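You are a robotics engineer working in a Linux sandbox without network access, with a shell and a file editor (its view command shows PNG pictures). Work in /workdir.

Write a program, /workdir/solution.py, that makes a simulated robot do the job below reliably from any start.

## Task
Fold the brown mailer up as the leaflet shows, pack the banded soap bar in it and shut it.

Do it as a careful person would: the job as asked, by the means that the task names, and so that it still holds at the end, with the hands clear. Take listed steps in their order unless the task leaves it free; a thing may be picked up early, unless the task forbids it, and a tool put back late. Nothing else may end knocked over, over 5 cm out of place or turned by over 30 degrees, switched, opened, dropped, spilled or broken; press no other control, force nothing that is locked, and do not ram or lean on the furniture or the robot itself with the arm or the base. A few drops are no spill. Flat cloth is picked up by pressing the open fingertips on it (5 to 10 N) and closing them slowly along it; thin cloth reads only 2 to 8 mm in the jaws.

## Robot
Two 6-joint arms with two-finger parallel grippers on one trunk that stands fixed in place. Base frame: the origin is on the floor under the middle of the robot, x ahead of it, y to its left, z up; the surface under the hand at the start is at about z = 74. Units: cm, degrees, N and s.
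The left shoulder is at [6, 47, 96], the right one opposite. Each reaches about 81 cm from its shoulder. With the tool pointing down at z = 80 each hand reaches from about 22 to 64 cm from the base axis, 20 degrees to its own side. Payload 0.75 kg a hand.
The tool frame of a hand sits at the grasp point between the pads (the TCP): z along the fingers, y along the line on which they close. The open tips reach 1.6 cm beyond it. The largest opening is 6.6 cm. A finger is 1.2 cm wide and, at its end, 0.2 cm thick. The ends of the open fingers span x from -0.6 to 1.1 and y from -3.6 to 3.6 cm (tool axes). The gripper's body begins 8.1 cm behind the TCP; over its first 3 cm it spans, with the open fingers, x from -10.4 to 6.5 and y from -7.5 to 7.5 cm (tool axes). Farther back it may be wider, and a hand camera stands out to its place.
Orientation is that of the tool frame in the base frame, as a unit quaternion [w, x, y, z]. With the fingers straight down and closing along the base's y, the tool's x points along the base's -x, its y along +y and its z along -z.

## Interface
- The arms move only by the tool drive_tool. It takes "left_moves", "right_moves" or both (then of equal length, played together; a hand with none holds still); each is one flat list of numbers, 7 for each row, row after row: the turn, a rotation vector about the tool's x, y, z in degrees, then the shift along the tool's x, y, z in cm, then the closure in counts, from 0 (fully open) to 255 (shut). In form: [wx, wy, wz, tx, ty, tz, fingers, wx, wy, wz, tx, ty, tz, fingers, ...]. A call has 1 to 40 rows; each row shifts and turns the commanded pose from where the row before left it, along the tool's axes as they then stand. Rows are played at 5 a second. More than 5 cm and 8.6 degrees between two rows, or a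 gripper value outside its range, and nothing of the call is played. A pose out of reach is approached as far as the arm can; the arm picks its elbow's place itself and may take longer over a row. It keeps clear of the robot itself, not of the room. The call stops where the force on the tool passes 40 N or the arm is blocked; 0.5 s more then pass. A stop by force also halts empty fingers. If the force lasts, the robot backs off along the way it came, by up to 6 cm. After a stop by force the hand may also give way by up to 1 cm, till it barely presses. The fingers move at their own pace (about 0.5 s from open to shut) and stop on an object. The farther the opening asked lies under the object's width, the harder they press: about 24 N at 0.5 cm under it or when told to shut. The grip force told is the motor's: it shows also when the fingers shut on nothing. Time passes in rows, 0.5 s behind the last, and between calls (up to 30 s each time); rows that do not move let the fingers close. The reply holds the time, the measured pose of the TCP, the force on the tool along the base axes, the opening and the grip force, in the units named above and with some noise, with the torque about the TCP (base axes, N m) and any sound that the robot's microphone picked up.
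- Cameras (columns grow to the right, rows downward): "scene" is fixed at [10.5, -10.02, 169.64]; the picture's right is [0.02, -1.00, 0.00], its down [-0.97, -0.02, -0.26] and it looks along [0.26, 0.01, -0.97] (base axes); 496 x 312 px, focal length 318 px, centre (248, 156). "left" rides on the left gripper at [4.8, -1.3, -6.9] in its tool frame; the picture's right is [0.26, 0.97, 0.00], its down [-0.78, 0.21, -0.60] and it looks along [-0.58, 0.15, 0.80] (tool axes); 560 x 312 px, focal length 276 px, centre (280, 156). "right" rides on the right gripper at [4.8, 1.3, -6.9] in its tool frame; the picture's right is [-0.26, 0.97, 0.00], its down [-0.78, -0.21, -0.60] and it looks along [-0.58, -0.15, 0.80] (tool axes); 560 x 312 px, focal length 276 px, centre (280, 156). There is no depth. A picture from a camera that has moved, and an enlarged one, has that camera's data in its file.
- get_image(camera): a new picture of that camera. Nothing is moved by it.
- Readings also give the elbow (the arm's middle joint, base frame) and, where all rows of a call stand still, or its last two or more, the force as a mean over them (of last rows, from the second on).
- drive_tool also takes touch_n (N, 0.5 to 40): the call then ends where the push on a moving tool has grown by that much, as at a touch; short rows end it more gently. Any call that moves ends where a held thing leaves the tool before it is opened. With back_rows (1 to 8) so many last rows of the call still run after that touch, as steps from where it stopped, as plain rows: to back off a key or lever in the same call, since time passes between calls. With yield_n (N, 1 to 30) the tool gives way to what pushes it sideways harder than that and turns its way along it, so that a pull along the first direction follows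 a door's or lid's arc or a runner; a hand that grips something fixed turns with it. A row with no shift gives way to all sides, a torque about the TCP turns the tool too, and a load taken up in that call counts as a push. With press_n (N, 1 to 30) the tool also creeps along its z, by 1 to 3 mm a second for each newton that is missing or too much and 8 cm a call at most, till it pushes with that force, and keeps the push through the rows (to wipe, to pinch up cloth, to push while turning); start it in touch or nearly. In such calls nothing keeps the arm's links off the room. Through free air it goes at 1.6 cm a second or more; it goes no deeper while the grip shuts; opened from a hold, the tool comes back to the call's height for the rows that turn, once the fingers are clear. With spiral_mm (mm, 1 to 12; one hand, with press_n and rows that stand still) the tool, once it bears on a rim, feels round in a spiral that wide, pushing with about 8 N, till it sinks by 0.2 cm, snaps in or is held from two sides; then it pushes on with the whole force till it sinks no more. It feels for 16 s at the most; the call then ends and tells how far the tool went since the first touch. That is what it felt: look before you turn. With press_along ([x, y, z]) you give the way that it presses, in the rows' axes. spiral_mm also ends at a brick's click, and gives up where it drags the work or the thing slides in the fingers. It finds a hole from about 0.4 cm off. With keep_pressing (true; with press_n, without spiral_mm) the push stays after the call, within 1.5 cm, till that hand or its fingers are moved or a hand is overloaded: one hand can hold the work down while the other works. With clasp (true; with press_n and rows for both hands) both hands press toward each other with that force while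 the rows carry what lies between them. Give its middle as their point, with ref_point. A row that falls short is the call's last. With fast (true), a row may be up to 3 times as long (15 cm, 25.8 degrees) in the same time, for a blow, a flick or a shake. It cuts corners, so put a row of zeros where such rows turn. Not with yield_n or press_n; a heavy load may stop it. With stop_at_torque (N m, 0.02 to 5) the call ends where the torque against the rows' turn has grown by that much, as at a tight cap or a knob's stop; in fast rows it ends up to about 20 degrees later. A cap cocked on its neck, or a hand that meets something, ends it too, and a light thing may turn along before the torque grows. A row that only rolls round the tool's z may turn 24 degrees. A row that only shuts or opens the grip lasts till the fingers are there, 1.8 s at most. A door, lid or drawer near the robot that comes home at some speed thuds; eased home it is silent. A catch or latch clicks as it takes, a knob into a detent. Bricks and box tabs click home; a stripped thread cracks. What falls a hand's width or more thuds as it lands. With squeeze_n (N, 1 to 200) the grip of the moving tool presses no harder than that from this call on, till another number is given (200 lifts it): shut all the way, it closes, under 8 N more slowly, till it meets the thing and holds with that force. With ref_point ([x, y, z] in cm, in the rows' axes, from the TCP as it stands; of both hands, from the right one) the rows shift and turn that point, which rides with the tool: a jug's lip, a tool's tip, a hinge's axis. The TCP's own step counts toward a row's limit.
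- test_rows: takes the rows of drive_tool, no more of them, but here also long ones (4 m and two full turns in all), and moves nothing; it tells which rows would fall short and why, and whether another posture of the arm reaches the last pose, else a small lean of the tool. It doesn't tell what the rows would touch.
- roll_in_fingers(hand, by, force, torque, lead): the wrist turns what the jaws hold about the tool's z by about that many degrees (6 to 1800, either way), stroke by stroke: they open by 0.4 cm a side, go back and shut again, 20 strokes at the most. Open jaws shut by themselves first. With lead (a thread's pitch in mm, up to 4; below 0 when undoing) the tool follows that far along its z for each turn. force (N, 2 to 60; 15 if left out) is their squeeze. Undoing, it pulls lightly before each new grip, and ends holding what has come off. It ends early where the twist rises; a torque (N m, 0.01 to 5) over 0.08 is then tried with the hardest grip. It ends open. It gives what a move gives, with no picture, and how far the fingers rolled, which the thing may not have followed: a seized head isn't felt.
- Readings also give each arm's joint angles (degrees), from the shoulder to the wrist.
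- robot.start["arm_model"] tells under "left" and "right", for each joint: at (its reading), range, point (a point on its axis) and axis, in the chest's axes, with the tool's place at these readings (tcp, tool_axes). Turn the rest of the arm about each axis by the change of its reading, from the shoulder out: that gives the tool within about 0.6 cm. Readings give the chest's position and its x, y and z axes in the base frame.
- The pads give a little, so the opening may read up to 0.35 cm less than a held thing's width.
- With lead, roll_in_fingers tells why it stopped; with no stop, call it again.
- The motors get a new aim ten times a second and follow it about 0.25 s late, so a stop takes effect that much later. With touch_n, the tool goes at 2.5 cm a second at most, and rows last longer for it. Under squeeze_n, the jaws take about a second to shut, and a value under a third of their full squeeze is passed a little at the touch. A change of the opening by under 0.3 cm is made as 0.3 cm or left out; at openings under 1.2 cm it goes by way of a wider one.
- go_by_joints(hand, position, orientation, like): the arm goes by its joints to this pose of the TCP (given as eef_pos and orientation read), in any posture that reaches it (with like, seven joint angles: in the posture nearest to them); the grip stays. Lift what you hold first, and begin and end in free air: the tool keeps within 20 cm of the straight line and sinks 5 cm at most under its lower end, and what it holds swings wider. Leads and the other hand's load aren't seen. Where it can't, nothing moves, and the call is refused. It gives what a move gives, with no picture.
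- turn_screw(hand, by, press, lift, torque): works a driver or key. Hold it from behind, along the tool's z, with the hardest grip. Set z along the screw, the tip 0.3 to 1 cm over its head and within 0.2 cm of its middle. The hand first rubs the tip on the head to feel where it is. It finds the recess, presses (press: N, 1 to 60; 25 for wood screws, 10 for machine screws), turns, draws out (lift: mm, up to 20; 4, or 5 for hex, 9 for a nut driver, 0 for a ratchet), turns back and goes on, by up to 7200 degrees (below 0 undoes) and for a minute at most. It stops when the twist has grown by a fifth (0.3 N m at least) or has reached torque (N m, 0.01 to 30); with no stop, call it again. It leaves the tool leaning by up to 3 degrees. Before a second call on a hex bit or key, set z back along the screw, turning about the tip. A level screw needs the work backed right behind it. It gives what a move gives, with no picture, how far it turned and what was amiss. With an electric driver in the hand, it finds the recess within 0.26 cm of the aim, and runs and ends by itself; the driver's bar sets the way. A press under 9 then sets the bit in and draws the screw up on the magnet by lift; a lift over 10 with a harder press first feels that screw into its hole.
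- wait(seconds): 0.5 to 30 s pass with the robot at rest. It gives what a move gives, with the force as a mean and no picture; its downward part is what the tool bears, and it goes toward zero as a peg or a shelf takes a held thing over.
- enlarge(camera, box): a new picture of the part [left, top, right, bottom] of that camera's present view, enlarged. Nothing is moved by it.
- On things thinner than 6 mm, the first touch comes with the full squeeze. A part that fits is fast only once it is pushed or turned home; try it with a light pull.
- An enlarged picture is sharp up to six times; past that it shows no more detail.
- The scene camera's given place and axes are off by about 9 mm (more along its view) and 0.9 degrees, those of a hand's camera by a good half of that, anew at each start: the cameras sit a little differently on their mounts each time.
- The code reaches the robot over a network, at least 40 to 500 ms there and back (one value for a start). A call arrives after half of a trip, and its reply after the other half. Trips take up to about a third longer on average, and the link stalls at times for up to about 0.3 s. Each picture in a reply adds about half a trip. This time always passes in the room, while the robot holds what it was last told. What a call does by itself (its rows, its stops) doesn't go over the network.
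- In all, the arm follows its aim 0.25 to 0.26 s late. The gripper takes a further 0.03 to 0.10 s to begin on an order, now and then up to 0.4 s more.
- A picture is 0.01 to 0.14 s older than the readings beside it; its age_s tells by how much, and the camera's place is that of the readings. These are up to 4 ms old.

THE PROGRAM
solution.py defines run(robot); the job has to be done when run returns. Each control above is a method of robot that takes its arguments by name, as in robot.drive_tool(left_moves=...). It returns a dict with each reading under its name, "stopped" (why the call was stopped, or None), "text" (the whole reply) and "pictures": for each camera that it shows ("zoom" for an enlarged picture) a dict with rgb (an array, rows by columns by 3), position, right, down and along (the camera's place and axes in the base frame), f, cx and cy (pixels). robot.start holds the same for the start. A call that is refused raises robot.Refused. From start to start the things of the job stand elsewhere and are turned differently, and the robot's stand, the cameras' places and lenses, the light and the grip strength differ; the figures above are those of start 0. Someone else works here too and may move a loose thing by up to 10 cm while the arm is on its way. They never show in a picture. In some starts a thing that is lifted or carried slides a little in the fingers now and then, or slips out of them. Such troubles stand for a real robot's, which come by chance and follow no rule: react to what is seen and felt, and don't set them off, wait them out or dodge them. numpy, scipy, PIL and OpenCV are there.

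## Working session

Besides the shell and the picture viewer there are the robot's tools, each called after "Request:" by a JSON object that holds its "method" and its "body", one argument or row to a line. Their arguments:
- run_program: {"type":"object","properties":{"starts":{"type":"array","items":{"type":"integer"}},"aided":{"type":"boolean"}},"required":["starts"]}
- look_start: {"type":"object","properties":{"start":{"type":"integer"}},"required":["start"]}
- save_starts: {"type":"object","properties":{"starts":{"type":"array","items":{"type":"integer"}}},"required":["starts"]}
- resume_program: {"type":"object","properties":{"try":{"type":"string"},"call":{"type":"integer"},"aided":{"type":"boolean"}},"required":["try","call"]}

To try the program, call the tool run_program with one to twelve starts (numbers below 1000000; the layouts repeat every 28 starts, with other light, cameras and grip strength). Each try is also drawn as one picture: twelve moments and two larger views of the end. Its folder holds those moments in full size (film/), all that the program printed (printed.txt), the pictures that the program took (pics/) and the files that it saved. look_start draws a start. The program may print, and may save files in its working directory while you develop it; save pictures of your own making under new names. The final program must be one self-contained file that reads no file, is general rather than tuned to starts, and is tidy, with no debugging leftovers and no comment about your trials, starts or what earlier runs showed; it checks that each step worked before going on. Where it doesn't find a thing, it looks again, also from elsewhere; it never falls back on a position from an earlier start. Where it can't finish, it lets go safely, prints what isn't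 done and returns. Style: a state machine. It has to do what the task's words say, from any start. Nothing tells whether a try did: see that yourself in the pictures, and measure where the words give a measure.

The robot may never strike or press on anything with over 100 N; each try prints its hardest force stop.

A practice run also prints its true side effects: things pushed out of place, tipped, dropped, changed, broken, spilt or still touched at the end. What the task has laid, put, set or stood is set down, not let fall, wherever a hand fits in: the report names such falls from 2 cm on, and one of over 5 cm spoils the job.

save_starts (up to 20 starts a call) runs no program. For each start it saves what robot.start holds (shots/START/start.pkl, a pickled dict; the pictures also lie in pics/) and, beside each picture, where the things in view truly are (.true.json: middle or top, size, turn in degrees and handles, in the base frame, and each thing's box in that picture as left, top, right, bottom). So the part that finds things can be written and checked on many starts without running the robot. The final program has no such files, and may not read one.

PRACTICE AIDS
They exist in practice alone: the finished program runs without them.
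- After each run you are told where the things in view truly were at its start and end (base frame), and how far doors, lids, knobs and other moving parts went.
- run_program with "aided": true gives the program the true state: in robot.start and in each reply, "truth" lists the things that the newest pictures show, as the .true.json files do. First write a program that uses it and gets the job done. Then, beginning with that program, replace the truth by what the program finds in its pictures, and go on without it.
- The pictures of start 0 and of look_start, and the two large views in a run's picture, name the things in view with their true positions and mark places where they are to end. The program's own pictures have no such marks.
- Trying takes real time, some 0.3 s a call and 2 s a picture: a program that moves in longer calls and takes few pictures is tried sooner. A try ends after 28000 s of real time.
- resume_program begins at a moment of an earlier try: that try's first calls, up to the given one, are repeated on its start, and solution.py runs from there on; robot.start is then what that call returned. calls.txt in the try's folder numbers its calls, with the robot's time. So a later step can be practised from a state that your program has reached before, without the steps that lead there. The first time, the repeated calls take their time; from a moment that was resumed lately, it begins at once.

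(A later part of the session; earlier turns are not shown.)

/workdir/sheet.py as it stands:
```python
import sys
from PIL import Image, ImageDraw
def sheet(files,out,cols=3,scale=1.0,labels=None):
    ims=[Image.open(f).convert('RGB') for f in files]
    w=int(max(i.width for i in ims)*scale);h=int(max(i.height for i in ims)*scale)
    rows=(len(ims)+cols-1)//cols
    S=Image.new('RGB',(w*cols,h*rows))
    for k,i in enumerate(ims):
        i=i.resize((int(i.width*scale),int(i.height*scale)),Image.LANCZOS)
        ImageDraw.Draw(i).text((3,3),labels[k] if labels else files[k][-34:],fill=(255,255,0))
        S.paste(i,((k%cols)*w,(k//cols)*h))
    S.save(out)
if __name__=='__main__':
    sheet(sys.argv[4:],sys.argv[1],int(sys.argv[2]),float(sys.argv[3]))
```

```bash
cd /workdir; sed -n 420,812p dev/task.py
```

```text
            return self.poke("lid", {"back": angle, "lid": 2}, (19.5, 5 * s), R, force)
        hands.travel({name: aim(60).but(box.way(0, 11 * s, 2))})
        hands.move({name: aim(60)})
        self.together(name, [aim(78, 1), aim(95, 1)], step=1.2)
        self.together(name, [aim(75)], step=1.2)
        hands.move({name: aim(72).but(box.way(0, 11 * s, 2))})
        box.folds["back"] = 88

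    def hold_front(self, name):
        """Keep the front wall upright and the mailer down; gives the aim of the pinch."""
        pinch = self.pinch_front(name, 3.0 * SIDE[name], 26, -1)
        self.hands.move({name: pinch.but(push=(0, 0, -14))}, free=False)
        return pinch

    def raise_side(self, name):
        """Tip the mailer, slip a finger under the side flap and lift the outer wall."""
        box, hands, other, s = self.box, self.hands, OTHER[name], SIDE[name]

        def fork(angle, load=0.0):
            bend = min(angle / 4, 12) * load
            folds, R = side_folds(name, angle, bend, bend), self.held(name, np.interp(angle, (20, 90), (55, 42)), 95, 0)
            finger, edge = int(np.sign(R[:, 1] @ box.way(0, s, 0))), np.interp(angle, (25, 50), (1, 0))
            return self.on(f"{name} inner", folds, (-1, s * (18.4 + 2 * edge), 0), R, OPEN, at=finger_tip(finger) - 2.5 * edge * UP,
                           push=load * 1.8 * box.frame(f"{name} inner", folds)[0][:, 2])
        pinch, under = self.pinch_front(other, -3.0 * s, 26, -1), fork(25)
        hands.travel({name: under.but(box.way(0, 3.5 * s, 6))})
        hands.move({name: under.but(box.way(0, 3.5 * s, 0))})
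        hands.settle(name)
        pivot = 8.97 if box.folds[f"{other} outer"] > 45 else 20.4
        rise = 6.6 - box.point(0, 20.4 * s, 0, f"{name} inner")[2] + TABLE
        lower = self.tip_up(other, pinch, ((-4.6 * s, -pivot * s), (4.6 * s, -pivot * s)), np.degrees(max(rise, 0) / (20.4 + pivot)))
        hands.move({name: under}, step=1.5)
        self.note("under", name, other)  #DEV
        hands.move({other: lower + [pinch.but(push=(0, 0, -20))]}, step=0.8, free=False)
        self.together(name, [fork(a, 1) for a in np.linspace(25, 93, 7)], step=1.2)
        self.robot.wait(seconds=2)
        self.note("raised", name)  #DEV
        self.together(name, [fork(a) for a in np.linspace(85, 42, 4)], step=2.5)
        box.folds.update(side_folds(name, 50, 5, 3))
        self.withdraw(name, back=5, up=0)
        self.let_go(other, back=8)

    def roll_side(self, name):
        """Push the inner wall over the ears with one finger, till the open jaws stand astride the whole wall."""
        box, hands, s = self.box, self.hands, SIDE[name]

        def aim(angle, curl, tilt, force=0.0):
            early = np.interp(tilt, (12, 18), (0, 1))
            R = box.axes(lean(8 - 7 * early, -s * tilt), (1, 0.2 * s * early, 0))
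            finger = -int(np.sign(R[:, 1] @ box.way(0, s, 0)))
            spot = (np.interp(curl, (80, 135), (-3.0, -1.1)), 19.2 * s)     # at first the camera has to pass in front of the lid
            return self.poke(f"{name} inner", side_folds(name, angle, curl / 2, curl / 2), spot, R, force, FULL_GAP, finger)
        outer, curled = min(box.folds[f"{name} outer"], 65), min(box.folds[f"{name} top"] + box.folds[f"{name} inner"], 110)
        touch = aim(outer, curled, 20, 1)
        behind = touch.but(box.way(0, 3.0 * s, 0) - 1.5 * touch.push, push=(0, 0, 0))
        hands.travel({name: behind.but(box.way(0, 2 * s, 6))})
        hands.move({name: behind})
        way = (((outer + 88) / 2, 5, 20, 1.5), (88, 15, 18, 2), (96, 35, 14, 3), (95, 55, 10, 3), (92, 80, 6, 3), (91, 100, 3, 3), (90, 120, 0, 3))
        way = [aim(angle, max(curl, curled + min(curl, 15)), tilt, force) for angle, curl, tilt, force in way]
        self.together(name, [touch, *way, aim(90, 140, 0, 3)], step=0.8)

    def latch_side(self, name):
        """Squeeze the wall flat, lifting the tab over the floor, then draw the tab down till it clicks into its slot."""
        box, hands, arm = self.box, self.hands, self.hands[name]
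        squeeze = Aim(box.point(-1.1, 8.5 * SIDE[name], 2.6), box.axes(lean(8, 0), (1, 0, 0)), SHUT)
        hands.clicks = 0
        for _ in range(4):
            hands.move({name: squeeze.but(-0.4 * UP, grip=closure(2.0))}, step=0.4, free=False, squeeze_n=200)
            hands.move({name: squeeze}, free=False, dwell=5)
            self.note("squeezed", name)  #DEV
            if arm.gap < 0.55:
                raise Trouble(f"the {name} wall is not between the fingers")
            if arm.gap > 1.1:
                hands.move({name: squeeze.but(0.3 * UP, push=5 * UP)}, step=0.3, free=False, dwell=3)
                hands.move({name: squeeze}, step=0.3, free=False)
                self.note("lifted", name)  #DEV
            hands.move({name: squeeze}, free=False, dwell=3, squeeze_n=11)
            for depth in (0.8, 1.4):
                if arm.gap < 1.3 and not hands.clicks:
                    hands.move({name: squeeze.but(-depth * UP, push=-12 * depth * UP)}, step=0.3, free=False, dwell=2)
            hands.move({name: Aim(arm.where(TIP), squeeze.R, SHUT)}, free=False, squeeze_n=200)
            self.note("latched", name)  #DEV
            if hands.clicks:
                box.folds.update(locked_folds(name))
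                return
        raise Trouble(f"the {name} tab did not click")

    def fold_side(self, name):
        box, other = self.box, OTHER[name]
        self.hold_front(other)
        if not box.locked(f"{other} outer"):
            self.right_back_wall(name)
        self.roll_side(name)
        self.latch_side(name)
        self.let_go(other, back=8)
        if name == "left":
            self.slide(name, self.site(TURNED))
        self.let_go(name, gap=4.0, back=8)

    # -- packing

    def open_lid(self):
        """Push the lid back, so that it stays out of the way."""
        box, hands, peak = self.box, self.hands, -80

        def aim(angle, force=0.0):
            R = self.held("right", np.interp(-angle, (0, 60), (55, 45)), 5, 0)
            return self.poke("lid", {"lid": angle}, (19.6, -3.5), R, force, face=-1)
        pinch = self.pinch_front("left", 3.0, 26, -1)
        if (np.abs(box.place - self.site(PACKING)) > (0.5, 0.5, 2.0)).any():
            self.slide("left", self.site(PACKING))
            box, pinch = self.box, hands["left"].aim
        hands.move({"left": pinch.but(push=(0, 0, -14))}, free=False)
        before = aim(20)
        hands.travel({"right": before.but(-8 * before.R[:, 2])})
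        hands.move({"right": before})
        self.together("right", [aim(a, 1.5) for a in np.linspace(0, peak, 7)], step=1.2)
        self.robot.wait(seconds=3)
        self.note("opened", "right")  #DEV
        self.together("right", [aim(a) for a in np.linspace(peak + 10, -15, 4)], step=2.5)
        box.folds["lid"] = spring_back(peak)
        self.withdraw("right")
        self.let_go("left", back=8)

    def sight_soap(self):
        """Find the soap bar from afar, then look at it closely from above."""
        hands, eyes = self.hands, self.eyes
        soap = find_soap([eyes.scene_view(vec(38, -18, TABLE), 26)]) or find_soap(self.views[:1])
        places = [soap.centre] if soap else []
        for target in places + [vec(x, y, TABLE) for x, y in ((32, -27), (46, -27), (46, -15), (28, -15))]:
            for _ in range(3):
                hands.travel({"right": eyes.stance("right", (8, 45, 0), target + 2 * UP, 27)})
                soap = find_soap([eyes.hand_view("right")])
                self.say("   soap", soap, self.soap())  #DEV
                if not soap:
                    break
                if soap.miss < 0.25 and np.linalg.norm(soap.centre - target) < 3:
                    return soap
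                target = soap.centre
        raise Trouble("the soap bar is not in sight")

    def take_soap(self, soap):
        hands = self.hands
        take = Aim(soap.centre + 1.1 * UP, rz(soap.yaw) @ DOWN, closure(soap.size[1] + 1.1))
        hands.travel({"right": take.but(11 * UP)})
        hands.move({"right": take.but((soap.size[2] + 0.2) * UP)}, step=1.5)
        hands.settle("right")
        if not soap_in_place(soap, self.eyes.hand_view("right")):
            raise Trouble("the soap bar has been moved")
        hands.move({"right": take}, step=0.8)
        self.taken = take.but(grip=SHUT)
        hands.move({"right": self.taken}, free=False, dwell=6, squeeze_n=14)
        self.carry_soap(soap, [self.taken.but(1.5 * UP)], step=0.8)

    def carry_soap(self, soap, way, **options):
        self.hands.move({"right": way}, **options)
        self.say("   gap", self.hands["right"].gap)  #DEV
        if abs(self.hands["right"].gap - soap.size[1]) > 0.5:
            raise Trouble("the soap bar is not between the fingers")

    def pack_soap(self):
        """Carry the soap bar low to the tray, lift it over the side wall and set it down on the floor."""
        box, hands = self.box, self.hands
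        soap = self.sight_soap()
        self.take_soap(soap)
        put = Aim(box.point(0, 0, CARD + 1.1), rz(box.yaw + 90) @ DOWN, SHUT)
        beside = put.but(box.way(-1, -21, 1.3))
        self.carry_soap(soap, [beside.but(R=self.taken.R), beside])
        self.loose = True
        self.confirm()
        self.carry_soap(soap, [put.but(box.way(-1, -17.5, 3)), put.but(box.way(-1, -16, 7.2)), put.but(box.way(-1, -5, 7.2)), put.but(6.8 * UP)], step=1.5)
        hands.settle("right")
        self.carry_soap(soap, [put.but(0.8 * UP)], step=1.0)
        hands.move({"right": put.but(push=(0, 0, -4))}, step=0.3, free=False)
        self.note("down", "right")  #DEV
        self.taken = None
        hands.move({"right": put.but(grip=closure(5.7))}, free=False, dwell=3, squeeze_n=200)
        hands.move({"right": [put.but(6.5 * UP, grip=None), put.but(box.way(-1, -22, 9), grip=None)]}, step=1.5)

    # -- the lid

    def flap_grip(self, name, panel, angle, grip=SHUT):
        """Aim of a hand that holds the tuck flap or a wing by its faces."""
        s, folds = SIDE[name], {panel: angle}
        spot, slant, camera = ((23.0, 3.8 * s), 60, 1) if panel == "tuck" else ((14.8, 9.7 * s), 63, -1)
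        axes = self.box.frame(panel, folds)[0]
        R = tool_axes(axes @ vec(-cos(slant), -s * sin(slant), 0), axes @ vec(camera, 0, 0))
        return self.on(panel, folds, (*spot, CARD / 2), R, grip)

    def take_flap(self, name, panel):
        angle = self.box.folds[panel]
        self.approach({name: self.flap_grip(name, panel, angle, closure(5.0))}, near=0.0)
        self.shut_on_card(name, self.flap_grip(name, panel, angle))

    def twist(self, name, panel, peak):
        """Turn a held flap about its crease, and ease it back."""
        box, hands, rest = self.box, self.hands, spring_back(peak) - 2
        hands.move({name: [self.flap_grip(name, panel, a) for a in np.linspace(box.folds[panel], peak, 12)]}, step=1.2, free=False)
        self.robot.wait(seconds=3)
        self.note("twisted", name)  #DEV
        hands.move({name: [self.flap_grip(name, panel, a) for a in np.linspace(peak, rest, 5)]}, step=2.0, free=False)
        box.folds[panel] = rest

    def crimp(self, name):
        """Push a half-folded wing over with one finger, squeeze it onto the lid and let it spring back."""
        box, hands, s, panel = self.box, self.hands, SIDE[name], f"{name} wing"
        lid, lever = box.frame("lid")[0], 3.1
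        R = tool_axes(lid @ vec(-sin(18), -s * cos(18), 0), -lid[:, 0])
        finger = int(np.sign(R[:, 1] @ lid[:, 2]))

        def aim(angle, force=0.0):
            gap = lever * sin(max(angle, 90)) + np.interp(angle, (95, 115), (1.5, 0.5))
            return self.poke(panel, {panel: angle}, (15.2, s * (7.72 + lever)), R, 0, gap, finger).but(push=-force * s * lid[:, 1])

        def jaws(gap):
            return self.on("lid", {}, (15.2, s * (7.72 - lever), gap / 2), R, closure(gap))
        begin = min(box.folds[panel], 60)
        self.approach({name: aim(begin - 25)}, back=2.5, near=0.0)
        hands.move({name: [aim(a, 4) for a in np.linspace(begin, 130, 7)]}, step=0.8, free=False)
        hands.move({name: [aim(150, 2), jaws(1.1)]}, step=0.8, free=False)
        self.robot.wait(seconds=3)
        self.note("crimped", name)  #DEV
        hands.move({name: [jaws(4.5), jaws(FULL_GAP).but(-0.5 * lid[:, 2])]}, step=0.5, free=False)
        box.folds[panel] = 94
        self.withdraw(name, back=7, up=0)

    def fold_tuck(self):
        """The tuck flap stays short of square, so that it springs against the front wall and keeps the lid shut."""
        self.take_flap("left", "left wing")
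        self.take_flap("right", "tuck")
        self.twist("right", "tuck", 120)
        self.let_go("right")
        self.let_go("left")

    def turn_wings(self):
        for name in HANDS:
            self.take_flap(name, f"{name} wing")
        for name in HANDS:
            if self.box.folds[f"{name} wing"] < WING_TURNED:
                self.twist(name, f"{name} wing", 100)
        for name in HANDS:
            self.let_go(name)

    def fold_wing(self, name):
        other = OTHER[name]
        self.take_flap(other, f"{other} wing")
        self.crimp(name)
        self.let_go(other, back=7)

    def hold_left_wall(self):
        """Hold the tray down with the back of a finger laid across its left wall."""
        R = self.held("left", 73, 90, 0)
        self.hold("left", Aim(self.box.point(-3.6, 8.3, 5.9), R, SHUT, at=TIP + (0, -0.2 * np.sign(R[2, 1]), 0)), 15)

    def leave_left_wall(self):
        aim = self.hands["left"].aim.but(push=(0, 0, 0))
        self.hands.move({"left": [aim, aim.but(0.5 * UP), aim.but(self.box.way(0, 6, 3))]}, step=1.5)

    def lower_lid(self):
        """Push the lid over from behind, so that it comes to rest leaning forward."""
        box, hands = self.box, self.hands

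        def aim(lid, force=0.0):
            R = self.held("right", np.interp(lid, (-40, 50), (55, 40)), np.interp(lid, (-40, 50), (108, 100)), 0)
            return self.poke("lid", {"lid": lid}, (18.8, -3.0), R, force)
        self.hold_left_wall()
        begin = box.folds["lid"]
        hands.travel({"right": aim(begin - 14).but(box.way(0, -8, 1))})
        hands.move({"right": aim(begin - 14)}, step=1.5)
        hands.move({"right": [aim(a, 1.2) for a in np.linspace(begin, 60, 9)]}, step=1.2, free=False)
        self.robot.wait(seconds=2)
        self.note("lowered", "right")  #DEV
        hands.move({"right": [aim(a) for a in (45, 30, 12)]}, step=1.5, free=False)
        box.folds["lid"] = 24
        hands.move({"right": aim(12).but(6 * UP)})
        self.leave_left_wall()

    def astride(self, lid, tuck=None, front=3.2, force=0.0, drive=0.0, tilt=0.0):
        """Aim of the right hand with one fingertip on the lid and the other on the tuck flap, or open if `tuck` is None."""
        box, folds = self.box, {"lid": lid, "tuck": tuck or 180 - lid}
        rear, sideways = box.point(17.9, 1.5, 0, "lid", folds), box.way(0, 1, 0)
        across = rear - box.point(20.6 + front, 1.5, 0, "tuck", folds) if tuck else FULL_GAP * box.way(cos(tilt), 0, sin(tilt))
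        gap, R = np.linalg.norm(across), tool_axes(cos(20) * cross(sideways, unit(across)) + sin(20) * sideways, -sideways)
        return Aim(rear, R, closure(gap), at=finger_tip(int(np.sign(R[:, 1] @ across)), gap) - (0.5, 0, 0),
                   push=force * box.frame("lid", folds)[0][:, 2] + box.way(drive, 0, 0))

    def shut_lid(self):
        """Pinch the tuck flap in while the lid comes down, till it is behind the front wall; then press the lid home."""
        box, hands = self.box, self.hands
        self.hold_left_wall()
        lid, tuck = min(box.folds["lid"] + 5, 42), box.folds["tuck"]
        self.approach({"right": self.astride(lid, tuck)}, back=3.0)
        hands.move({"right": [self.astride(lid, tuck), self.astride(42, tuck + 6, force=2)]}, step=0.5, free=False)
        way = np.linspace((44, tuck + 14, 1.0), (54, 113, 3.4), 5)
        hands.move({"right": [self.astride(a, t, force=2, drive=drive) for a, t, drive in way]}, step=0.5, free=False, dwell=2)
        self.note("tucked", "right")  #DEV
        way = (58, 3.2), (63, 3.0), (68, 2.5), (72, 2.0)
        hands.move({"right": [self.astride(a, 113, front, force=2, drive=3) for a, front in way]}, step=0.5, free=False)
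        hands.move({"right": self.astride(74, force=3)}, step=0.5, free=False)
        self.leave_left_wall()
        self.note("74", "right")  #DEV
        hands.move({"right": [self.astride(80, force=4), self.astride(90, force=5, tilt=-5), self.astride(90, force=16, tilt=-5)]}, step=0.5, free=False)
        self.robot.wait(seconds=3)
        self.note("pressed", "right")  #DEV
        box.folds.update(lid=91, tuck=88)
        self.withdraw("right")
        self.robot.wait(seconds=5)


# ---------------------------------------------------------------- the state machine

State = namedtuple("State", "task place act parts done")
TRIES = 4


def folded(**ranges):
    """Test that these panels' folds lie within their ranges."""
    return lambda job: all(low <= job.box.folds[panel.replace("_", " ")] <= high for panel, (low, high) in ranges.items())


def ears_state(side):
    ears = [f"{side} front ear", f"{side} back ear"]
    return State(f"fold the {side} ears in", FOLDING, lambda job: job.fold_ears(side), ["front", "back", *ears],
                 folded(**dict.fromkeys(ears, (EAR_IN, 130))))


def side_states(side, place):
    def raised(job):
        outer, top, inner = (job.box.folds[panel] for panel in side_folds(side, *LOCKED))
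        return outer + 0.3 * (top + inner) > 30
    return [State(f"raise the {side} wall", place, lambda job: job.raise_side(side), [side, "front"], raised),
            State(f"roll the {side} wall in", place, lambda job: job.fold_side(side), [side, "front", "back"],
                  lambda job: job.box.locked(f"{side} outer"))]


def wing_state(side):
    return State(f"fold the {side} wing", PACKING, lambda job: job.fold_wing(side), ["lid", f"{side} wing"],
                 folded(**{f"{side} wing": (82, 120)}))


STATES = [
    State("find the flat mailer", None, Job.survey, [], lambda job: True),
    State("lift the front wall", FOLDING, Job.lift_front, ["front"], folded(front=(17, 110))),
    State("fold the front wall up", FOLDING, Job.fold_front, ["front"], folded(front=(62, 110))),
    State("raise the back wall", FOLDING, Job.raise_back, ["front", "back", "lid"], folded(back=(60, 110))),
    State("crease the back wall", FOLDING, Job.crease_back, ["back", "lid", "left back ear", "right back ear"], folded(back=(78, 110))),
    ears_state("left"),
    ears_state("right"),
    *side_states("left", FOLDING),
    *side_states("right", TURNED),
    State("open the lid wide", None, Job.open_lid, ["lid"], folded(lid=(-60, -33))),
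    State("pack the soap bar", PACKING, Job.pack_soap, ["lid"], lambda job: soap_inside(job.box, job.views)),
    State("fold the tuck flap", PACKING, Job.fold_tuck, ["lid", "tuck"], folded(tuck=(52, 90))),
    State("turn the wings in", PACKING, Job.turn_wings, ["lid", "left wing", "right wing"],
          folded(left_wing=(WING_TURNED, 120), right_wing=(WING_TURNED, 120))),
    wing_state("right"),
    wing_state("left"),
    State("bring the lid forward", PACKING, Job.lower_lid, ["lid"], folded(lid=(10, 45))),
    State("shut the lid", PACKING, Job.shut_lid, ["lid", "tuck"], folded(lid=(85, 100), tuck=(80, 110))),
]


def attempt(job, state):
    """One go at a state: put the mailer in place, act, look; tells whether the state's work is seen done."""
    try:
        if state.place is not None:
            job.bring_to(job.site(state.place))
        state.act(job)
        job.look(*state.parts)
    except (Trouble, job.robot.Refused) as trouble:
        print(f"{state.task}: {trouble}")
        job.say("TROUBLE", state.task, trouble)  #DEV
        job.note("trouble", force=True)  #DEV
        job.back_off()
        if not job.box:
            return False
        job.look(*state.parts)
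    return state.done(job)


def run(robot):
    job, index, tries = Job(robot), 0, 0
    try:
        while index < len(STATES) and tries < TRIES:
            index, tries = (index + 1, 0) if attempt(job, STATES[index]) else (index, tries + 1)
    except (Lost, Trouble, robot.Refused) as trouble:
        print(trouble)
        with suppress(Trouble, robot.Refused):
            job.back_off()
    if index < len(STATES):
        print("not done:", ", ".join(state.task for state in STATES[index:]))
    else:
        print("the soap bar is packed and the mailer is shut")
```

```bash
cd /workdir; ls runs | tail -12; ls runs/085_start1* | head -80; grep -n "" runs/085_start1*/out.txt | sed -n 1,200p | cut -c1-230 | sed -n '/== 7/,$p' | head -50
```

```text
083_start3
083_start4
083_start6
083_start7
083_start9
084_start3
085_start1
085_start10
085_start3
085_start4
085_start7
085_start9
runs/085_start1:
calls.txt
film
film.png
look_001.pkl
look_002.pkl
look_003.pkl
look_007.pkl
look_009.pkl
look_012.pkl
look_014.pkl
look_017.pkl
look_020.pkl
look_023.pkl
look_033.pkl
look_034.pkl
look_037.pkl
look_040.pkl
look_042.pkl
out.txt
pics
printed.txt
solution.py
state_1.txt
state_2.txt
state_3.txt
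state_4.txt
state_5.txt
state_6.txt
state_7.txt
state_8.txt
state_8a.txt
state_8ab.txt
state_8abc.txt
state_8abcd.txt
v_004_pried.png
v_005_pried.png
v_006_pried.png
v_008_swept.png
v_010_half.png
v_011_143.png
v_013_pressed.png
v_015_left back ear.png
v_016_left front ear.png
v_018_right back ear.png
v_019_right front ear.png
v_021_under.png
v_022_raised.png
v_024_squeezed.png
v_025_latched.png
v_026_squeezed.png
v_027_latched.png
v_028_squeezed.png
v_029_latched.png
v_030_squeezed.png
v_031_latched.png
v_032_trouble.png
v_035_squeezed.png
v_036_trouble.png
v_038_squeezed.png
v_039_trouble.png
v_041_trouble.png

runs/085_start10:
calls.txt
film
film.png
look_001.pkl
look_002.pkl
look_006.pkl
look_008.pkl
look_011.pkl
look_013.pkl
look_016.pkl
look_019.pkl
look_020.pkl
look_023.pkl
look_026.pkl
look_029.pkl
look_035.pkl
runs/085_start1/out.txt:41:== 7 raise the left wall 
runs/085_start1/out.txt:42:   confirm [-0.03  0.02 -0.08] 0.96
runs/085_start1/out.txt:43:  .21 under l miss [-0.4 -0.1 -0.2] F [ 0 -1 -3] gap 6.6 r miss [0.2 0.  0. ] F [ 2  3 -1] gap 0.19 | [ 0.1 -0.1  0.2] TILT 13 back=83 front=79 Lbe=79 Lfe=87 lid=5 Rbe=70 Rfe=89 Ro=5
runs/085_start1/out.txt:44:  .22 raised l miss [0.7 0.2 0.2] F [ 3 -1 -1] gap 6.6 | [0.1 0.  0.2]  back=82 front=87 Lbe=90 Lfe=90 Li=12 Lo=90 Lt=15 lid=5 Rbe=70 Rfe=89
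runs/085_start1/out.txt:45:[23] look 677s [35.9  1.  11.4] fit 0.87 back=82 front=79 Lbe=85 Lfe=74 Li=17 Lo=37 Lt=12 lid=7 Rbe=86 Rfe=98 | off [ 0.1  0.  -0.6]  Lfe-14 Lbe+6 Lo-12 Lt+8 Li+16 Rfe+9
runs/085_start1/out.txt:46:== 8 roll the left wall in 
runs/085_start1/out.txt:47:   confirm [-0.03 -0.   -0.04] 0.84
runs/085_start1/out.txt:48:  .24 squeezed l miss [-0.1 -0.4  0.2] F [ 5 -9  2] gap 0.84 | [ 0.4 -0.3  1.6]  back=77 front=87 Lbe=90 Lfe=90 Li=123 Lo=90 Lt=55 Lw=10 lid=5 Rbe=70 Rfe=89
runs/085_start1/out.txt:49:  .25 latched l miss [ 0.1 -0.   0. ] F [ 1 -3  2] gap 0.81 | [ 0.4 -0.3  0.6]  back=79 front=87 Lbe=90 Lfe=90 Li=120 Lo=90 Lt=59 Lw=10 lid=5 Rbe=70 Rfe=89
runs/085_start1/out.txt:50:  .26 squeezed l miss [-0.2 -0.3 -0.5] F [ 3 -8 -2] gap 0.81 | [ 0.3 -0.2  1.6]  back=80 front=87 Lbe=90 Lfe=90 Li=121 Lo=90 Lt=58 Lw=10 lid=5 Rbe=70 Rfe=89
runs/085_start1/out.txt:51:  .27 latched l miss [ 0. -0.  0.] F [-3  7  0] gap 0.81 | [ 0.4 -0.3  1.6]  back=80 front=87 Lbe=90 Lfe=90 Li=118 Lo=90 Lt=61 Lw=10 lid=5 Rbe=70 Rfe=89
runs/085_start1/out.txt:52:  .28 squeezed l miss [-0.3 -0.3 -0.5] F [  6 -12  -3] gap 0.81 | [ 0.3 -0.1  1.6]  back=80 front=87 Lbe=90 Lfe=90 Li=121 Lo=90 Lt=58 Lw=10 lid=5 Rbe=70 Rfe=89
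runs/085_start1/out.txt:53:  .29 latched l miss [ 0.1 -0.   0. ] F [ 4 -7  1] gap 0.81 | [ 0.4 -0.2  1.6]  back=80 front=87 Lbe=90 Lfe=90 Li=118 Lo=90 Lt=62 Lw=10 lid=5 Rbe=70 Rfe=89
runs/085_start1/out.txt:54:  .30 squeezed l miss [-0.2 -0.3 -0.5] F [ 2 -5  0] gap 0.81 | [ 0.3 -0.2  1.6]  back=80 front=87 Lbe=90 Lfe=90 Li=121 Lo=90 Lt=58 Lw=10 lid=5 Rbe=70 Rfe=89
runs/085_start1/out.txt:55:  .31 latched l miss [ 0. -0.  0.] F [-5 10  0] gap 0.81 | [ 0.4 -0.3  1.6]  back=80 front=87 Lbe=90 Lfe=90 Li=118 Lo=90 Lt=62 Lw=10 lid=5 Rbe=70 Rfe=89
runs/085_start1/out.txt:56:TROUBLE roll the left wall in the left tab did not click
runs/085_start1/out.txt:57:  .32 trouble  | [ 0.4 -0.3  1.6]  back=80 front=87 Lbe=90 Lfe=90 Li=118 Lo=90 Lt=62 Lw=10 lid=5 Rbe=70 Rfe=89
runs/085_start1/out.txt:58:[33] look 792s [36.2  1.  14.4] fit 0.90 back=80 front=80 Lbe=86 Lfe=69 Li=59 Lo=51 Lt=45 lid=6 Rbe=82 Rfe=99 | off [ 0.1 -0.1 -0.7]  Lfe-19 Lbe+6 Lw-10 Lt+13 Li-13 Rfe+11
runs/085_start1/out.txt:59:== 8 roll the left wall in (try 1)
runs/085_start1/out.txt:60:   confirm [0.01 0.09 0.2 ] 0.89
runs/085_start1/out.txt:61:[34] look 825s [35.2  1.3 10.8] fit 0.92 back=80 front=80 Lbe=84 Lfe=65 Li=67 Lo=40 Lt=38 lid=6 Rbe=80 Rfe=100 | off [ 0.1  0.  -0.2]  Lfe-22 Lbe+6 Lw-10 Rfe+11
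runs/085_start1/out.txt:62:   confirm [-0.05  0.03 -0.07] 0.88
runs/085_start1/out.txt:63:  .35 squeezed l miss [0.3 0.1 0.3] F [-4  6  1] gap 0.5 | [-0.1 -0.1  2.2]  back=87 front=88 Lbe=90 Lfe=90 Li=40 Lo=90 Lt=-26 Lw=9 lid=7 Rbe=70 Rfe=89
runs/085_start1/out.txt:64:TROUBLE roll the left wall in the left wall is not between the fingers
runs/085_start1/out.txt:65:  .36 trouble  | [-0.1 -0.1  2.2]  back=87 front=88 Lbe=90 Lfe=90 Li=40 Lo=90 Lt=-26 Lw=9 lid=7 Rbe=70 Rfe=89
runs/085_start1/out.txt:66:[37] look 896s [35.2  1.1 12.4] fit 0.91 back=86 front=80 Lbe=88 Lfe=63 Li=28 Lo=52 Lt=26 lid=7 Rbe=81 Rfe=101 | off [ 0.1  0.  -0.6]  Lfe-24 Lw-9 Lt+28 Li-27 Rfe+13
runs/085_start1/out.txt:67:== 8 roll the left wall in (try 2)
runs/085_start1/out.txt:68:   confirm [-0.05  0.12 -0.05] 0.87
runs/085_start1/out.txt:69:  .38 squeezed l miss [0.1 0.2 0.2] F [1 0 4] gap 0.53 | [-0.2 -0.   1.6]  back=85 front=88 Lbe=90 Lfe=90 Li=45 Lo=90 Lt=-31 Lw=8 lid=7 Rbe=70 Rfe=89
runs/085_start1/out.txt:70:TROUBLE roll the left wall in the left wall is not between the fingers
runs/085_start1/out.txt:71:  .39 trouble  | [-0.2 -0.   1.6]  back=85 front=88 Lbe=90 Lfe=90 Li=45 Lo=90 Lt=-31 Lw=8 lid=7 Rbe=70 Rfe=89
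runs/085_start1/out.txt:72:[40] look 966s [35.1  1.  13.8] fit 0.91 back=85 front=80 Lbe=88 Lfe=61 Li=28 Lo=49 Lt=26 lid=7 Rbe=82 Rfe=103 | off [ 0.1 -0.  -0.2]  Lfe-26 Lbe+6 Lw-8 Lt+29 Li-26 Rfe+14
runs/085_start1/out.txt:73:== 8 roll the left wall in (try 3)
runs/085_start1/out.txt:74:   confirm [-0.05  0.08 -0.02] 0.89
runs/085_start1/out.txt:75:   !! 1013.9 {'stopped': 'stopped in row 30 (left hand): the force on the tool passed its limit at 46 N (the readings are from after the stop); the commanded pose is now the measured one', 'stopped in ro
runs/085_start1/out.txt:76:TROUBLE roll the left wall in stopped in row 30 (left hand): the force on the tool passed its limit at 46 N (the readings are from after the stop); the commanded pose is now the measured one
runs/085_start1/out.txt:77:  .41 trouble  | [ 0.1 -0.1  0.2]  back=86 front=88 Lbe=81 Lfe=87 Li=68 Lo=44 Lt=53 Lw=8 lid=7 Rbe=70 Rfe=89
runs/085_start1/out.txt:78:[42] look 1032s [35.4  0.9 14.6] fit 0.91 back=86 front=79 Lbe=90 Lfe=55 Li=58 Lo=48 Lt=45 lid=7 Rbe=82 Rfe=105 | off [ 0.1 -0.1 -0.5]  Lfe-33 Lbe+8 Lw-8 Lt+11 Li-11 Rfe+16
runs/085_start1/out.txt:79:RESULT 8 1037s
runs/085_start10/out.txt:1:== 0 find the flat mailer 
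runs/085_start10/out.txt:2:   survey [32.55  4.77 19.22] [32.55  4.77 19.22] [32.43  4.65 19.25] 11
runs/085_start10/out.txt:3:   survey [32.55  4.77 19.22] [32.55  4.77 19.22] [32.43  4.65 19.24] 11
runs/085_start10/out.txt:4:   calibrated [32.23  2.88 19.36] 0.09 [-0.29 -0.21  0.27  1.69 -0.54 -1.81] [ 0.13 -0.05 -0.02 -0.08 -1.54 -0.54]
runs/085_start10/out.txt:5:   frame off [ 0.23 -0.22  0.36]
runs/085_start10/out.txt:6:   edge 28.5
runs/085_start10/out.txt:7:[1] look 97s [32.3  3.  19.5] fit 0.98  | off [0.1 0.1 0.1]  
runs/085_start10/out.txt:8:== 1 lift the front wall 
runs/085_start10/out.txt:9:   confirm [-0.02 -0.15 -0.04] 0.95
runs/085_start10/out.txt:10:[2] look 123s [35.4  3.1 10.2] fit 0.98  | off [ 0.1  0.1 -0.2]  
runs/085_start10/out.txt:11:   confirm [ 0.01  0.05 -0.01] 0.94
```

```bash
cd /workdir; python3 sheet.py /tmp/s.png 2 1.6 runs/085_start1/v_022_raised.png runs/085_start1/v_024_squeezed.png runs/085_start1/v_031_latched.png runs/085_start1/v_032_trouble.png; sed -n '/== 8/,/== 9/p' runs/085_start10/out.txt | cut -c1-220;  sed -n '/== 8/,/== 9/p' runs/085_start9/out.txt | cut -c1-220; sed -n '/== 8/,/== 9/p' runs/085_start3/out.txt | cut -c1-220; sed -n '/== 8/,/try 1/p' runs/085_start7/out.txt | cut -c1-220 | head -4
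```

```text
== 8 roll the left wall in 
   confirm [-0.12 -0.11 -0.15] 0.86
  .24 squeezed l miss [ 0.4 -0.1 -0. ] F [ 2 -5 -1] gap 0.83 | [-0.1 -0.2  2. ]  back=88 front=88 Lbe=90 Lfe=90 Li=111 Lo=90 Lt=69 lid=5 Rbe=70 Rfe=88
   !! 659.6 {'heard': 'click'}
  .25 latched l miss [ 0. -0. -0.] F [-2  1  0] gap 0.83 | [-0.  -0.2  2. ]  back=88 front=88 lid=5 Rbe=70 Rfe=88
[26] look 679s [ 35.6   4.5 -11.5] fit 0.79 back=89 front=89 Rbe=71 Rfe=79 | off [0.  0.1 0.1]  
== 9 raise the right wall 
== 8 roll the left wall in 
   confirm [-0.09 -0.12 -0.07] 0.9
  .27 squeezed l miss [-0.2 -0.2  0. ] F [ 4 -6  1] gap 1.55 | [-0.1  0.   0.4] TILT 1 back=88 front=88 lid=5 Rbe=66 Rfe=86
  .28 lifted l miss [-0.  0.  0.] F [-2  5  3] gap 0.85 | [ 0.1 -0.1  0.4]  back=88 front=88 Lbe=90 Lfe=90 Li=111 Lo=90 Lt=70 lid=5 Rbe=66 Rfe=86
   !! 780.3 {'heard': 'click'}
  .29 latched l miss [-0.2  0.1  0. ] F [-4  7  2] gap 0.85 | [-0.  -0.1  0.4] TILT 1 back=88 front=89 lid=5 Rbe=66 Rfe=86
[30] look 801s [ 35.2   2.3 -12.4] fit 0.87 back=89 front=89 lid=4 Rbe=69 Rfe=89 | off [0.1 0.  0.7]  
== 9 raise the right wall 
== 8 roll the left wall in 
   confirm [-0.07 -0.06 -0.08] 0.93
   !! 650.9 {'stopped': 'stopped in row 4 (left hand): the held thing left the tool; the commanded pose is now the measured one', 'stopped in row 4 (left hand)': 'the held thing left the tool; the commanded pose is now t
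  .23 squeezed l miss [0.3 0.  0.1] F [ 3 -6  8] gap 0.86 | [-0.4 -0.1  2.2]  back=88 front=88 Lbe=90 Lfe=90 Li=110 Lo=90 Lt=70 lid=4 Rbe=68 Rfe=87
   !! 657.7 {'heard': 'click'}
  .24 latched l miss [-0.1  0.1 -0. ] F [ 2 -8  7] gap 0.9 | [-0.5 -0.   2.2]  back=88 front=88 lid=4 Rbe=68 Rfe=87
[25] look 678s [ 35.2   2.9 -10.2] fit 0.95 back=89 front=89 lid=4 Rbe=70 Rfe=95 | off [0.  0.1 0.3]  Rfe+8
== 9 raise the right wall 
== 8 roll the left wall in 
   confirm [-0.12 -0.02 -0.1 ] 0.86
   !! 755.3 {'stopped': 'stopped in row 4 (left hand): the held thing left the tool; the commanded pose is now the measured one', 'stopped in row 4 (left hand)': 'the held thing left the tool; the commanded pose is now t
  .24 squeezed l miss [ 0.3  0.1 -0.2] F [ 3 -3  5] gap 0.8 | [-0.2 -0.1  2.3]  back=79 front=88 Lbe=90 Lfe=90 Li=120 Lo=90 Lt=59 Lw=9 lid=5 Rbe=70 Rfe=87
```

View /tmp/s.png

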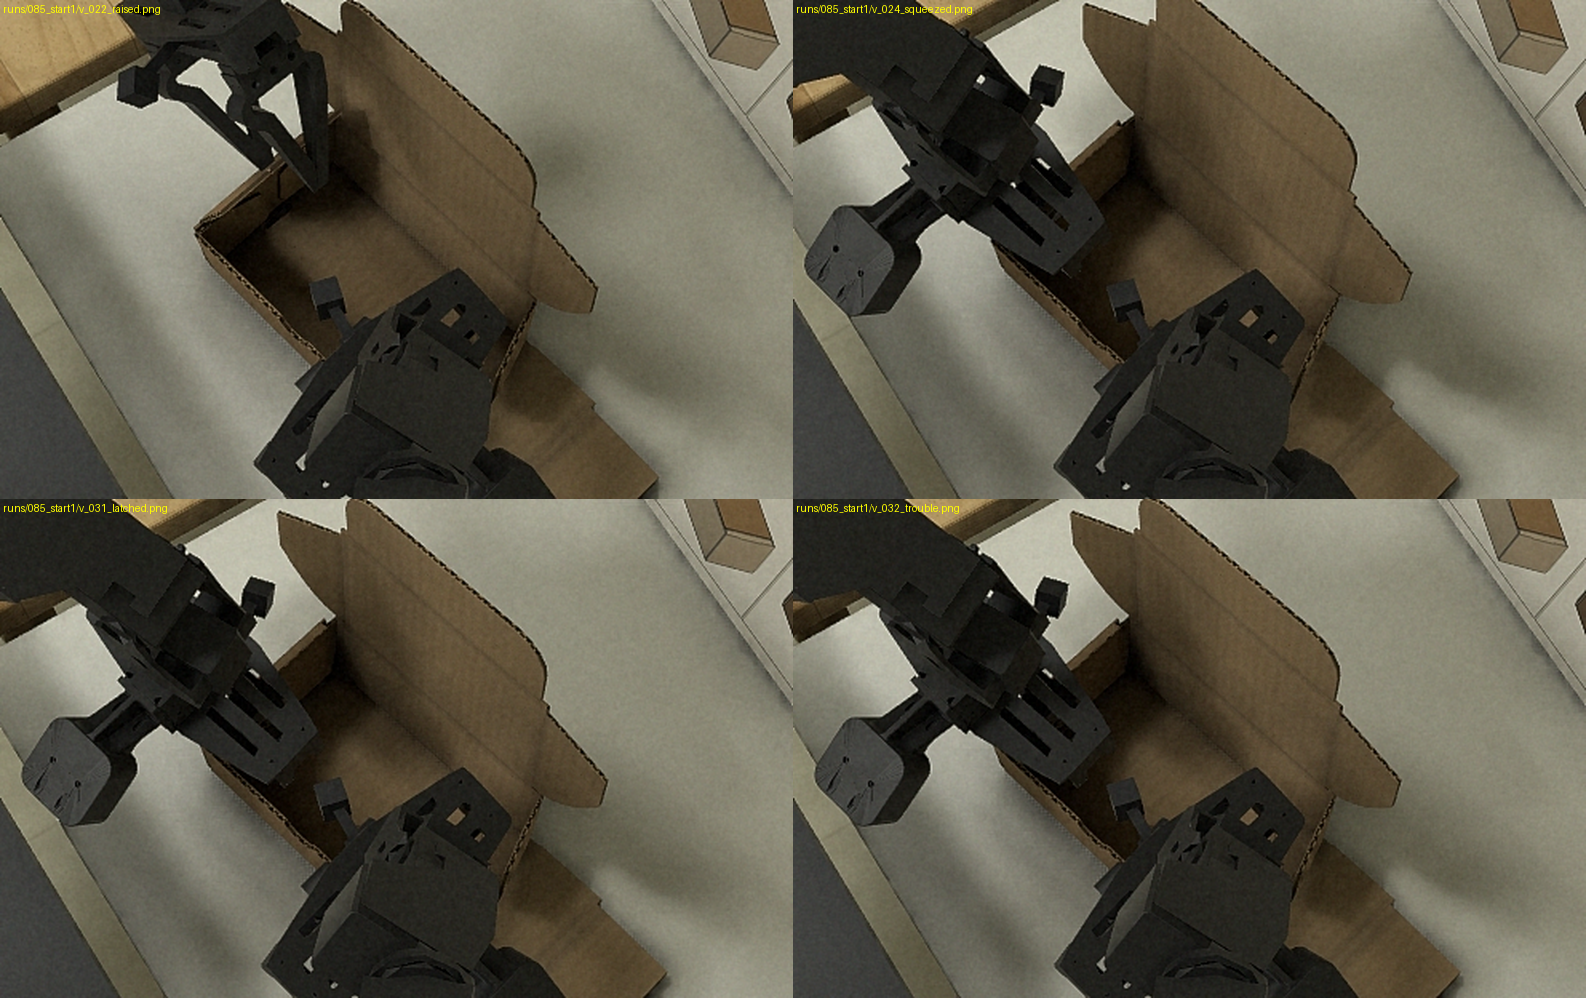

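```bash
cd /workdir; cat mock.py; cat dev/coll.py; FOLDS='{8:dict(back=82,lid=6)}' ./mock.py "range(8,9)" 2>&1 | cut -c1-200 | head -40
```

```text
#!/usr/bin/env python3
"""mock.py stages [first stage to report] [dx dy dyaw]: reach and clearances without the simulator"""
import sys,pickle,inspect
exec(''.join(open(f'/workdir/dev/{f}.py').read() for f in('core','box','see','task','coll')))
np.set_printoptions(precision=0,suppress=True,linewidth=200)
which=eval(sys.argv[1]); off=vec(*([float(v) for v in sys.argv[2:5]] or [0,0,0]))
STRICT=bool(__import__('os').environ.get('STRICT'))
ROOMONLY=__import__('os').environ.get('ROOMONLY'); SKIP=__import__('os').environ.get('SKIP','soap').split(','); ONLY=__import__('os').environ.get('ONLY')
class Rob:
    wait=lambda s,**k:None
    start=pickle.load(open('/workdir/shots/5/start.pkl','rb'))
SO=Soap(vec(*eval(__import__('os').environ.get('SOAP','46,-27')),74),eval(__import__('os').environ.get('SYAW','14')),SOAP,0); soap_in_place=lambda *a:True; find_soap=lambda v:SO; soap_inside=lambda *a:False; Eyes.hand_view=lambda *a:None
frames=[]; loud=[False]; touched=[]
class Mock(Job):
    def look(s,*a,**k): s.park()
    def confirm(s): pass
    def carry_soap(s,soap,way,**o): s.hands.move({'right':way},**o)
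    def shut_on_card(s,name,aim): s.hands.move({name:aim},free=False)
    def sight_soap(s):
        s.hands.travel({'right':s.eyes.stance('right',(8,45,0),SO.centre+2*UP,27)}); return SO
    def snap(s,*a,**k): s.note(a[0] if a else "")
    def say(s,*a): pass
    def note(s,tag,*a,**k):
        if loud[0]:
            im=draw_state(s.hands,s.box,{h:s.hands[h].q for h in HANDS},{h:s.hands[h].gap for h in HANDS}); cv2.putText(im,tag,(5,15),0,.5,(0,0,0)); frames.append(im)
    def on(s,panel,folds,*a,**k):
        r=Job.on(s,panel,folds,*a,**k); r.folds=folds; touched.clear(); touched.append(panel); return r
job=Mock(Rob()); H=job.hands; job.box=Mailer(*eval(__import__('os').environ.get('BOX','32.4,-4.2,5')))
move0=Hands.move
def follow_(rows,last,free,dwell,**o):
    worst={}; q5=[]; n=len(next(iter(rows.values())))
    for i in range(n):
        for h,tr in rows.items(): a=H[h]; a.q=a.goal=tr[i][0]; a.gap=max(FULL_GAP*(1-tr[i][3]/255),0.6*(o.get('dwell',0)==5 or dwell==5)); q5.append(a.q)
        if loud[0] and (i%2==0 or i==n-1) and (not tagged[0] or i==n-1):
            for k,v in clearances(H,job.box,{h:H[h].q for h in HANDS},{h:H[h].gap for h in HANDS},list(rows),getattr(job,'extra',{})).items(): worst[k]=min(worst.get(k,9),v)
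    for h in rows: H[h].aim=last[h]
    H.clicks+=1
    acc[0]+=n; acc[1]+=q5
    for k,v in worst.items(): acc[2][k]=min(acc[2].get(k,9),v)
H._follow=follow_; H.reply={'text':''}; tagged=[False]; acc=[0,[],{}]
def report(names,STRICT=STRICT):
    q=np.array(acc[1]); bad={k:v for k,v in acc[2].items() if not('finger' in k and (k.split('/')[1] in touched or v==0 or v<1e-3) and '/r.' not in k and not STRICT) and v<(0.25 if 'finger' in k and '/r.' not in k and STRICT!=2 else 1.2) and not any(w in k for w in SKIP) and (not ROOMONLY or k.split('/')[1] in ROOM or '/r.' in k)}
    warn=' '.join(f'q{j+1}={q[:,j].min():.0f}..{q[:,j].max():.0f}' for j,(lo,hi) in {1:(-50,64),2:(38,160),3:(-160,160),4:(14,120),5:(-165,165)}.items() if q[:,j].min()<lo or q[:,j].max()>hi)
    if loud[0] and (bad or warn) and (not ONLY or STRICT==2):
        st=[f for f in inspect.stack()[2:] if f.function not in('<module>',)]
        print(' ','<'.join(f'{f.function}:{f.lineno-L0}' for f in st[:2]),''.join(n[0] for n in names),warn,' '.join(f'{k}={v:.1f}' for k,v in sorted(bad.items(),key=lambda t:t[1])[:7]))
    acc[1]=[]; acc[2]={}
L0=sum(open(f'/workdir/dev/{f}.py').read().count('\n') for f in('core','box','see'))
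def move(ways,**o):
    ways={h:[w] if isinstance(w,Aim) else list(w) for h,w in ways.items()}; keep=dict(job.box.folds)
    for i in range(max(map(len,ways.values()))):
        leg={h:w[min(i,len(w)-1)] for h,w in ways.items()}; tagged[0]=False
        for a in leg.values():
            if getattr(a,'folds',None): job.box.folds.update(a.folds); tagged[0]=True
        move0(H,leg,**o)
    tagged[0]=False; report(ways)
def travel(ways): Hands.travel(H,ways); report(ways,2)
H.move=move; H.travel=travel
job.extra={'soap':_box((25,52),(-38,-20.5),(74,77))}
job.park(); SH=float(__import__('os').environ.get('SH',0)); job.eyes.edge=EDGE+SH
for k in('wood','guests'): ROOM[k][:,1]+=SH
job.extra['soap'][:,1]+=min(SH,0); job.box.centre[1]+=SH; SO.centre[1]+=SH*.8
for i,st in enumerate(STATES[1:],1):
    loud[0]=i in which
    if i>max(which): break
    if loud[0]: print(i,st.task)
    try:
        if i==1: job.bring_to(job.site(st.place))
        pl=job.site(TURNED if st.place is None else st.place)
        job.box=Mailer(*(pl+off*loud[0]),job.box.folds); keep=dict(job.box.folds)
        st.act(job)
        job.box.folds.update({k:v for k,v in {**{3:dict(front=76),4:dict(lid=4),5:dict(front=68,back=80),6:dict(front=68,back=83),7:dict(front=74),8:dict(lid=4),10:dict(lid=4),11:dict(lid=-43)},**eval(__import__('os').environ.get('FOLDS','{}'))}.get(i,{}).items()})
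        job.park(LOW if i==18 else WATCH)

    except Trouble as e:
        import traceback; print('TROUBLE',i,e,[f'{f.name}:{f.lineno-L0}' for f in traceback.extract_tb(e.__traceback__) if f.lineno>L0]); break
print('rows',acc[0])

# ---- clearance checks (development)
from scipy.spatial import ConvexHull
import itertools
def _box(x,y,z): return np.array(list(itertools.product(x,y,z)),float)
def hand_parts(name,gap):
    g=gap/2; P={}
    for s in (1,-1):
        P[f'finger{s:+d}']=np.vstack([_box((-.15,1.05),(s*g,s*(g+.2)),(1.6,)),_box((-3.7,2.5),(s*(g+.4),s*(g+2.9)),(-5.3,)),_box((-3,1.5),(s*(g+.4),s*(g+2.6)),(-7.8,))])
    P['rail']=_box((-3,2.5),(-7.5,7.5),(-7.8,-10.6)); P['motor']=_box((-4.4,3.2),(-3.5,3.5),(-9,-21))
    P['dummy']=_box((-11,-4),(-2.4,2.4),(-8.3,-13.3)); c=-1.3*SIDE[name]; P['cam']=_box((2.5,6.5),(c-1.4,c+1.4),(-6.5,-9.7))
    return P
from scipy.optimize import nnls
def hull_dist(A,B):
    D=(A[:,None]-B[None]).reshape(-1,3); lam,_=nnls(np.vstack([D.T,np.full(len(D),1e3)]),np.array([0,0,0,1e3]))
    return float(np.linalg.norm(lam@D/lam.sum()))
def arm_world(arm,q,gap):
    p,R=arm.pose(q); W={k:v@R.T+p for k,v in hand_parts(arm.name,gap).items()}
    _,_,ax,pt=arm.chain(q+arm.offsets); wr=p-20*R[:,2]; el=pt[2]+arm.shift
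    u=unit(wr-el); a=ax[2]; b=cross(u,a); W['forearm']=np.array([c+i*2.8*a+j*2.8*b for c in (el,wr+2*u) for i in(1,-1) for j in (1,-1)])
    return W
ROOM={'beam':_box((-10,17),(-70,70),(76,83.3)),'table':_box((19,80),(-80,23),(70,74)),'leaflet':np.array([(x,y,z) for y in(-20,18) for x,z in((62,74),(72,99),(82,74))],float),
      'wood':_box((18,62),(24,80),(70,75.1)),'guests':_box((25.5,46),(-40,-34.3),(74,79.4))}
def box_world(m):
    return {k:np.array([m.point(x,y,z,k) for x,y in PANELS[k][3] for z in (0,CARD)]) for k in PANELS}
def clearances(H,m,qs,gaps,moving,extra={}):
    W={h:arm_world(H[h],qs[h],gaps[h]) for h in HANDS}; B=box_world(m) if m else {}; out={}
    def test(key,A,C):
        if (A.min(0)-C.max(0)).max()>2.5 or (C.min(0)-A.max(0)).max()>2.5: return
        out[key]=min(out.get(key,9),hull_dist(A,C))
    for h in moving:
        for k,A in W[h].items():
            for n,C in {**ROOM,**extra}.items():
                if n=='table':
                    if not k.startswith('finger'): out[f'{h[0]}.{k}/table']=A[:,2].min()-TABLE
                else: test(f'{h[0]}.{k}/{n}',A,C)
            for n,C in B.items():
                if C[:,2].max()>TABLE+0.5: test(f'{h[0]}.{k}/{n}',A,C)
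    for k,A in W['left'].items():
        for n,C in W['right'].items(): test(f'l.{k}/r.{n}',A,C)
    return out
def draw_state(H,m,qs,gaps,extra={},size=420):
    objs=[(v,(150,150,150)) for k,v in ROOM.items() if k!='table']+[(v,(60,200,60)) for v in extra.values()]+[(v,(60,120,190)) for v in box_world(m).values()]
    for h,c in (('left',(200,60,40)),('right',(40,40,200))): objs+=[(v,c) for v in arm_world(H[h],qs[h],gaps[h]).values()]
    ims=[]; c0=m.centre+[3,0,10]; sc=size/64
    for u,v in (((0,-1,0),(-1,0,0)),((0,-1,0),(0,0,-1)),((1,0,0),(0,0,-1))):
        im=np.full((size,size,3),255,np.uint8); Mx=np.array([u,v],float).T
        if v[2]: cv2.line(im,(0,int(size/2+10*sc)),(size,int(size/2+10*sc)),(0,0,0),1)
        for A,c in objs: cv2.polylines(im,[cv2.convexHull(((A-c0)@Mx*sc+size/2).astype(np.int32))],True,c,1,cv2.LINE_AA)
        ims.append(im if not v[2] else im[int(size*.2):int(size*.7)])
    return np.hstack([ims[0],np.vstack(ims[1:])[:size]])
8 roll the left wall in
  right_back_wall:422<fold_side:511 l  l.finger+1/left wing=0.2
  right_back_wall:425<fold_side:511 l  l.finger-1/tuck=0.1 l.finger-1/left wing=0.1
  latch_side:487<fold_side:513 l  l.finger-1/left front ear=0.2
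  latch_side:488<fold_side:513 l  l.finger-1/left top=0.1 l.finger+1/left top=0.1
  latch_side:496<fold_side:513 l  l.finger+1/left outer=0.2 l.finger+1/left front ear=0.2
  latch_side:500<fold_side:513 l  l.finger+1/left outer=0.2 l.finger+1/left front ear=0.2
  slide:148<fold_side:516 l  l.cam/left wing=0.0 l.motor/left wing=0.1 l.finger-1/left back ear=0.1 l.cam/lid=0.5 l.rail/left wing=0.6
  let_go:70<fold_side:517 l  l.finger+1/left outer=0.2
rows 1373
```

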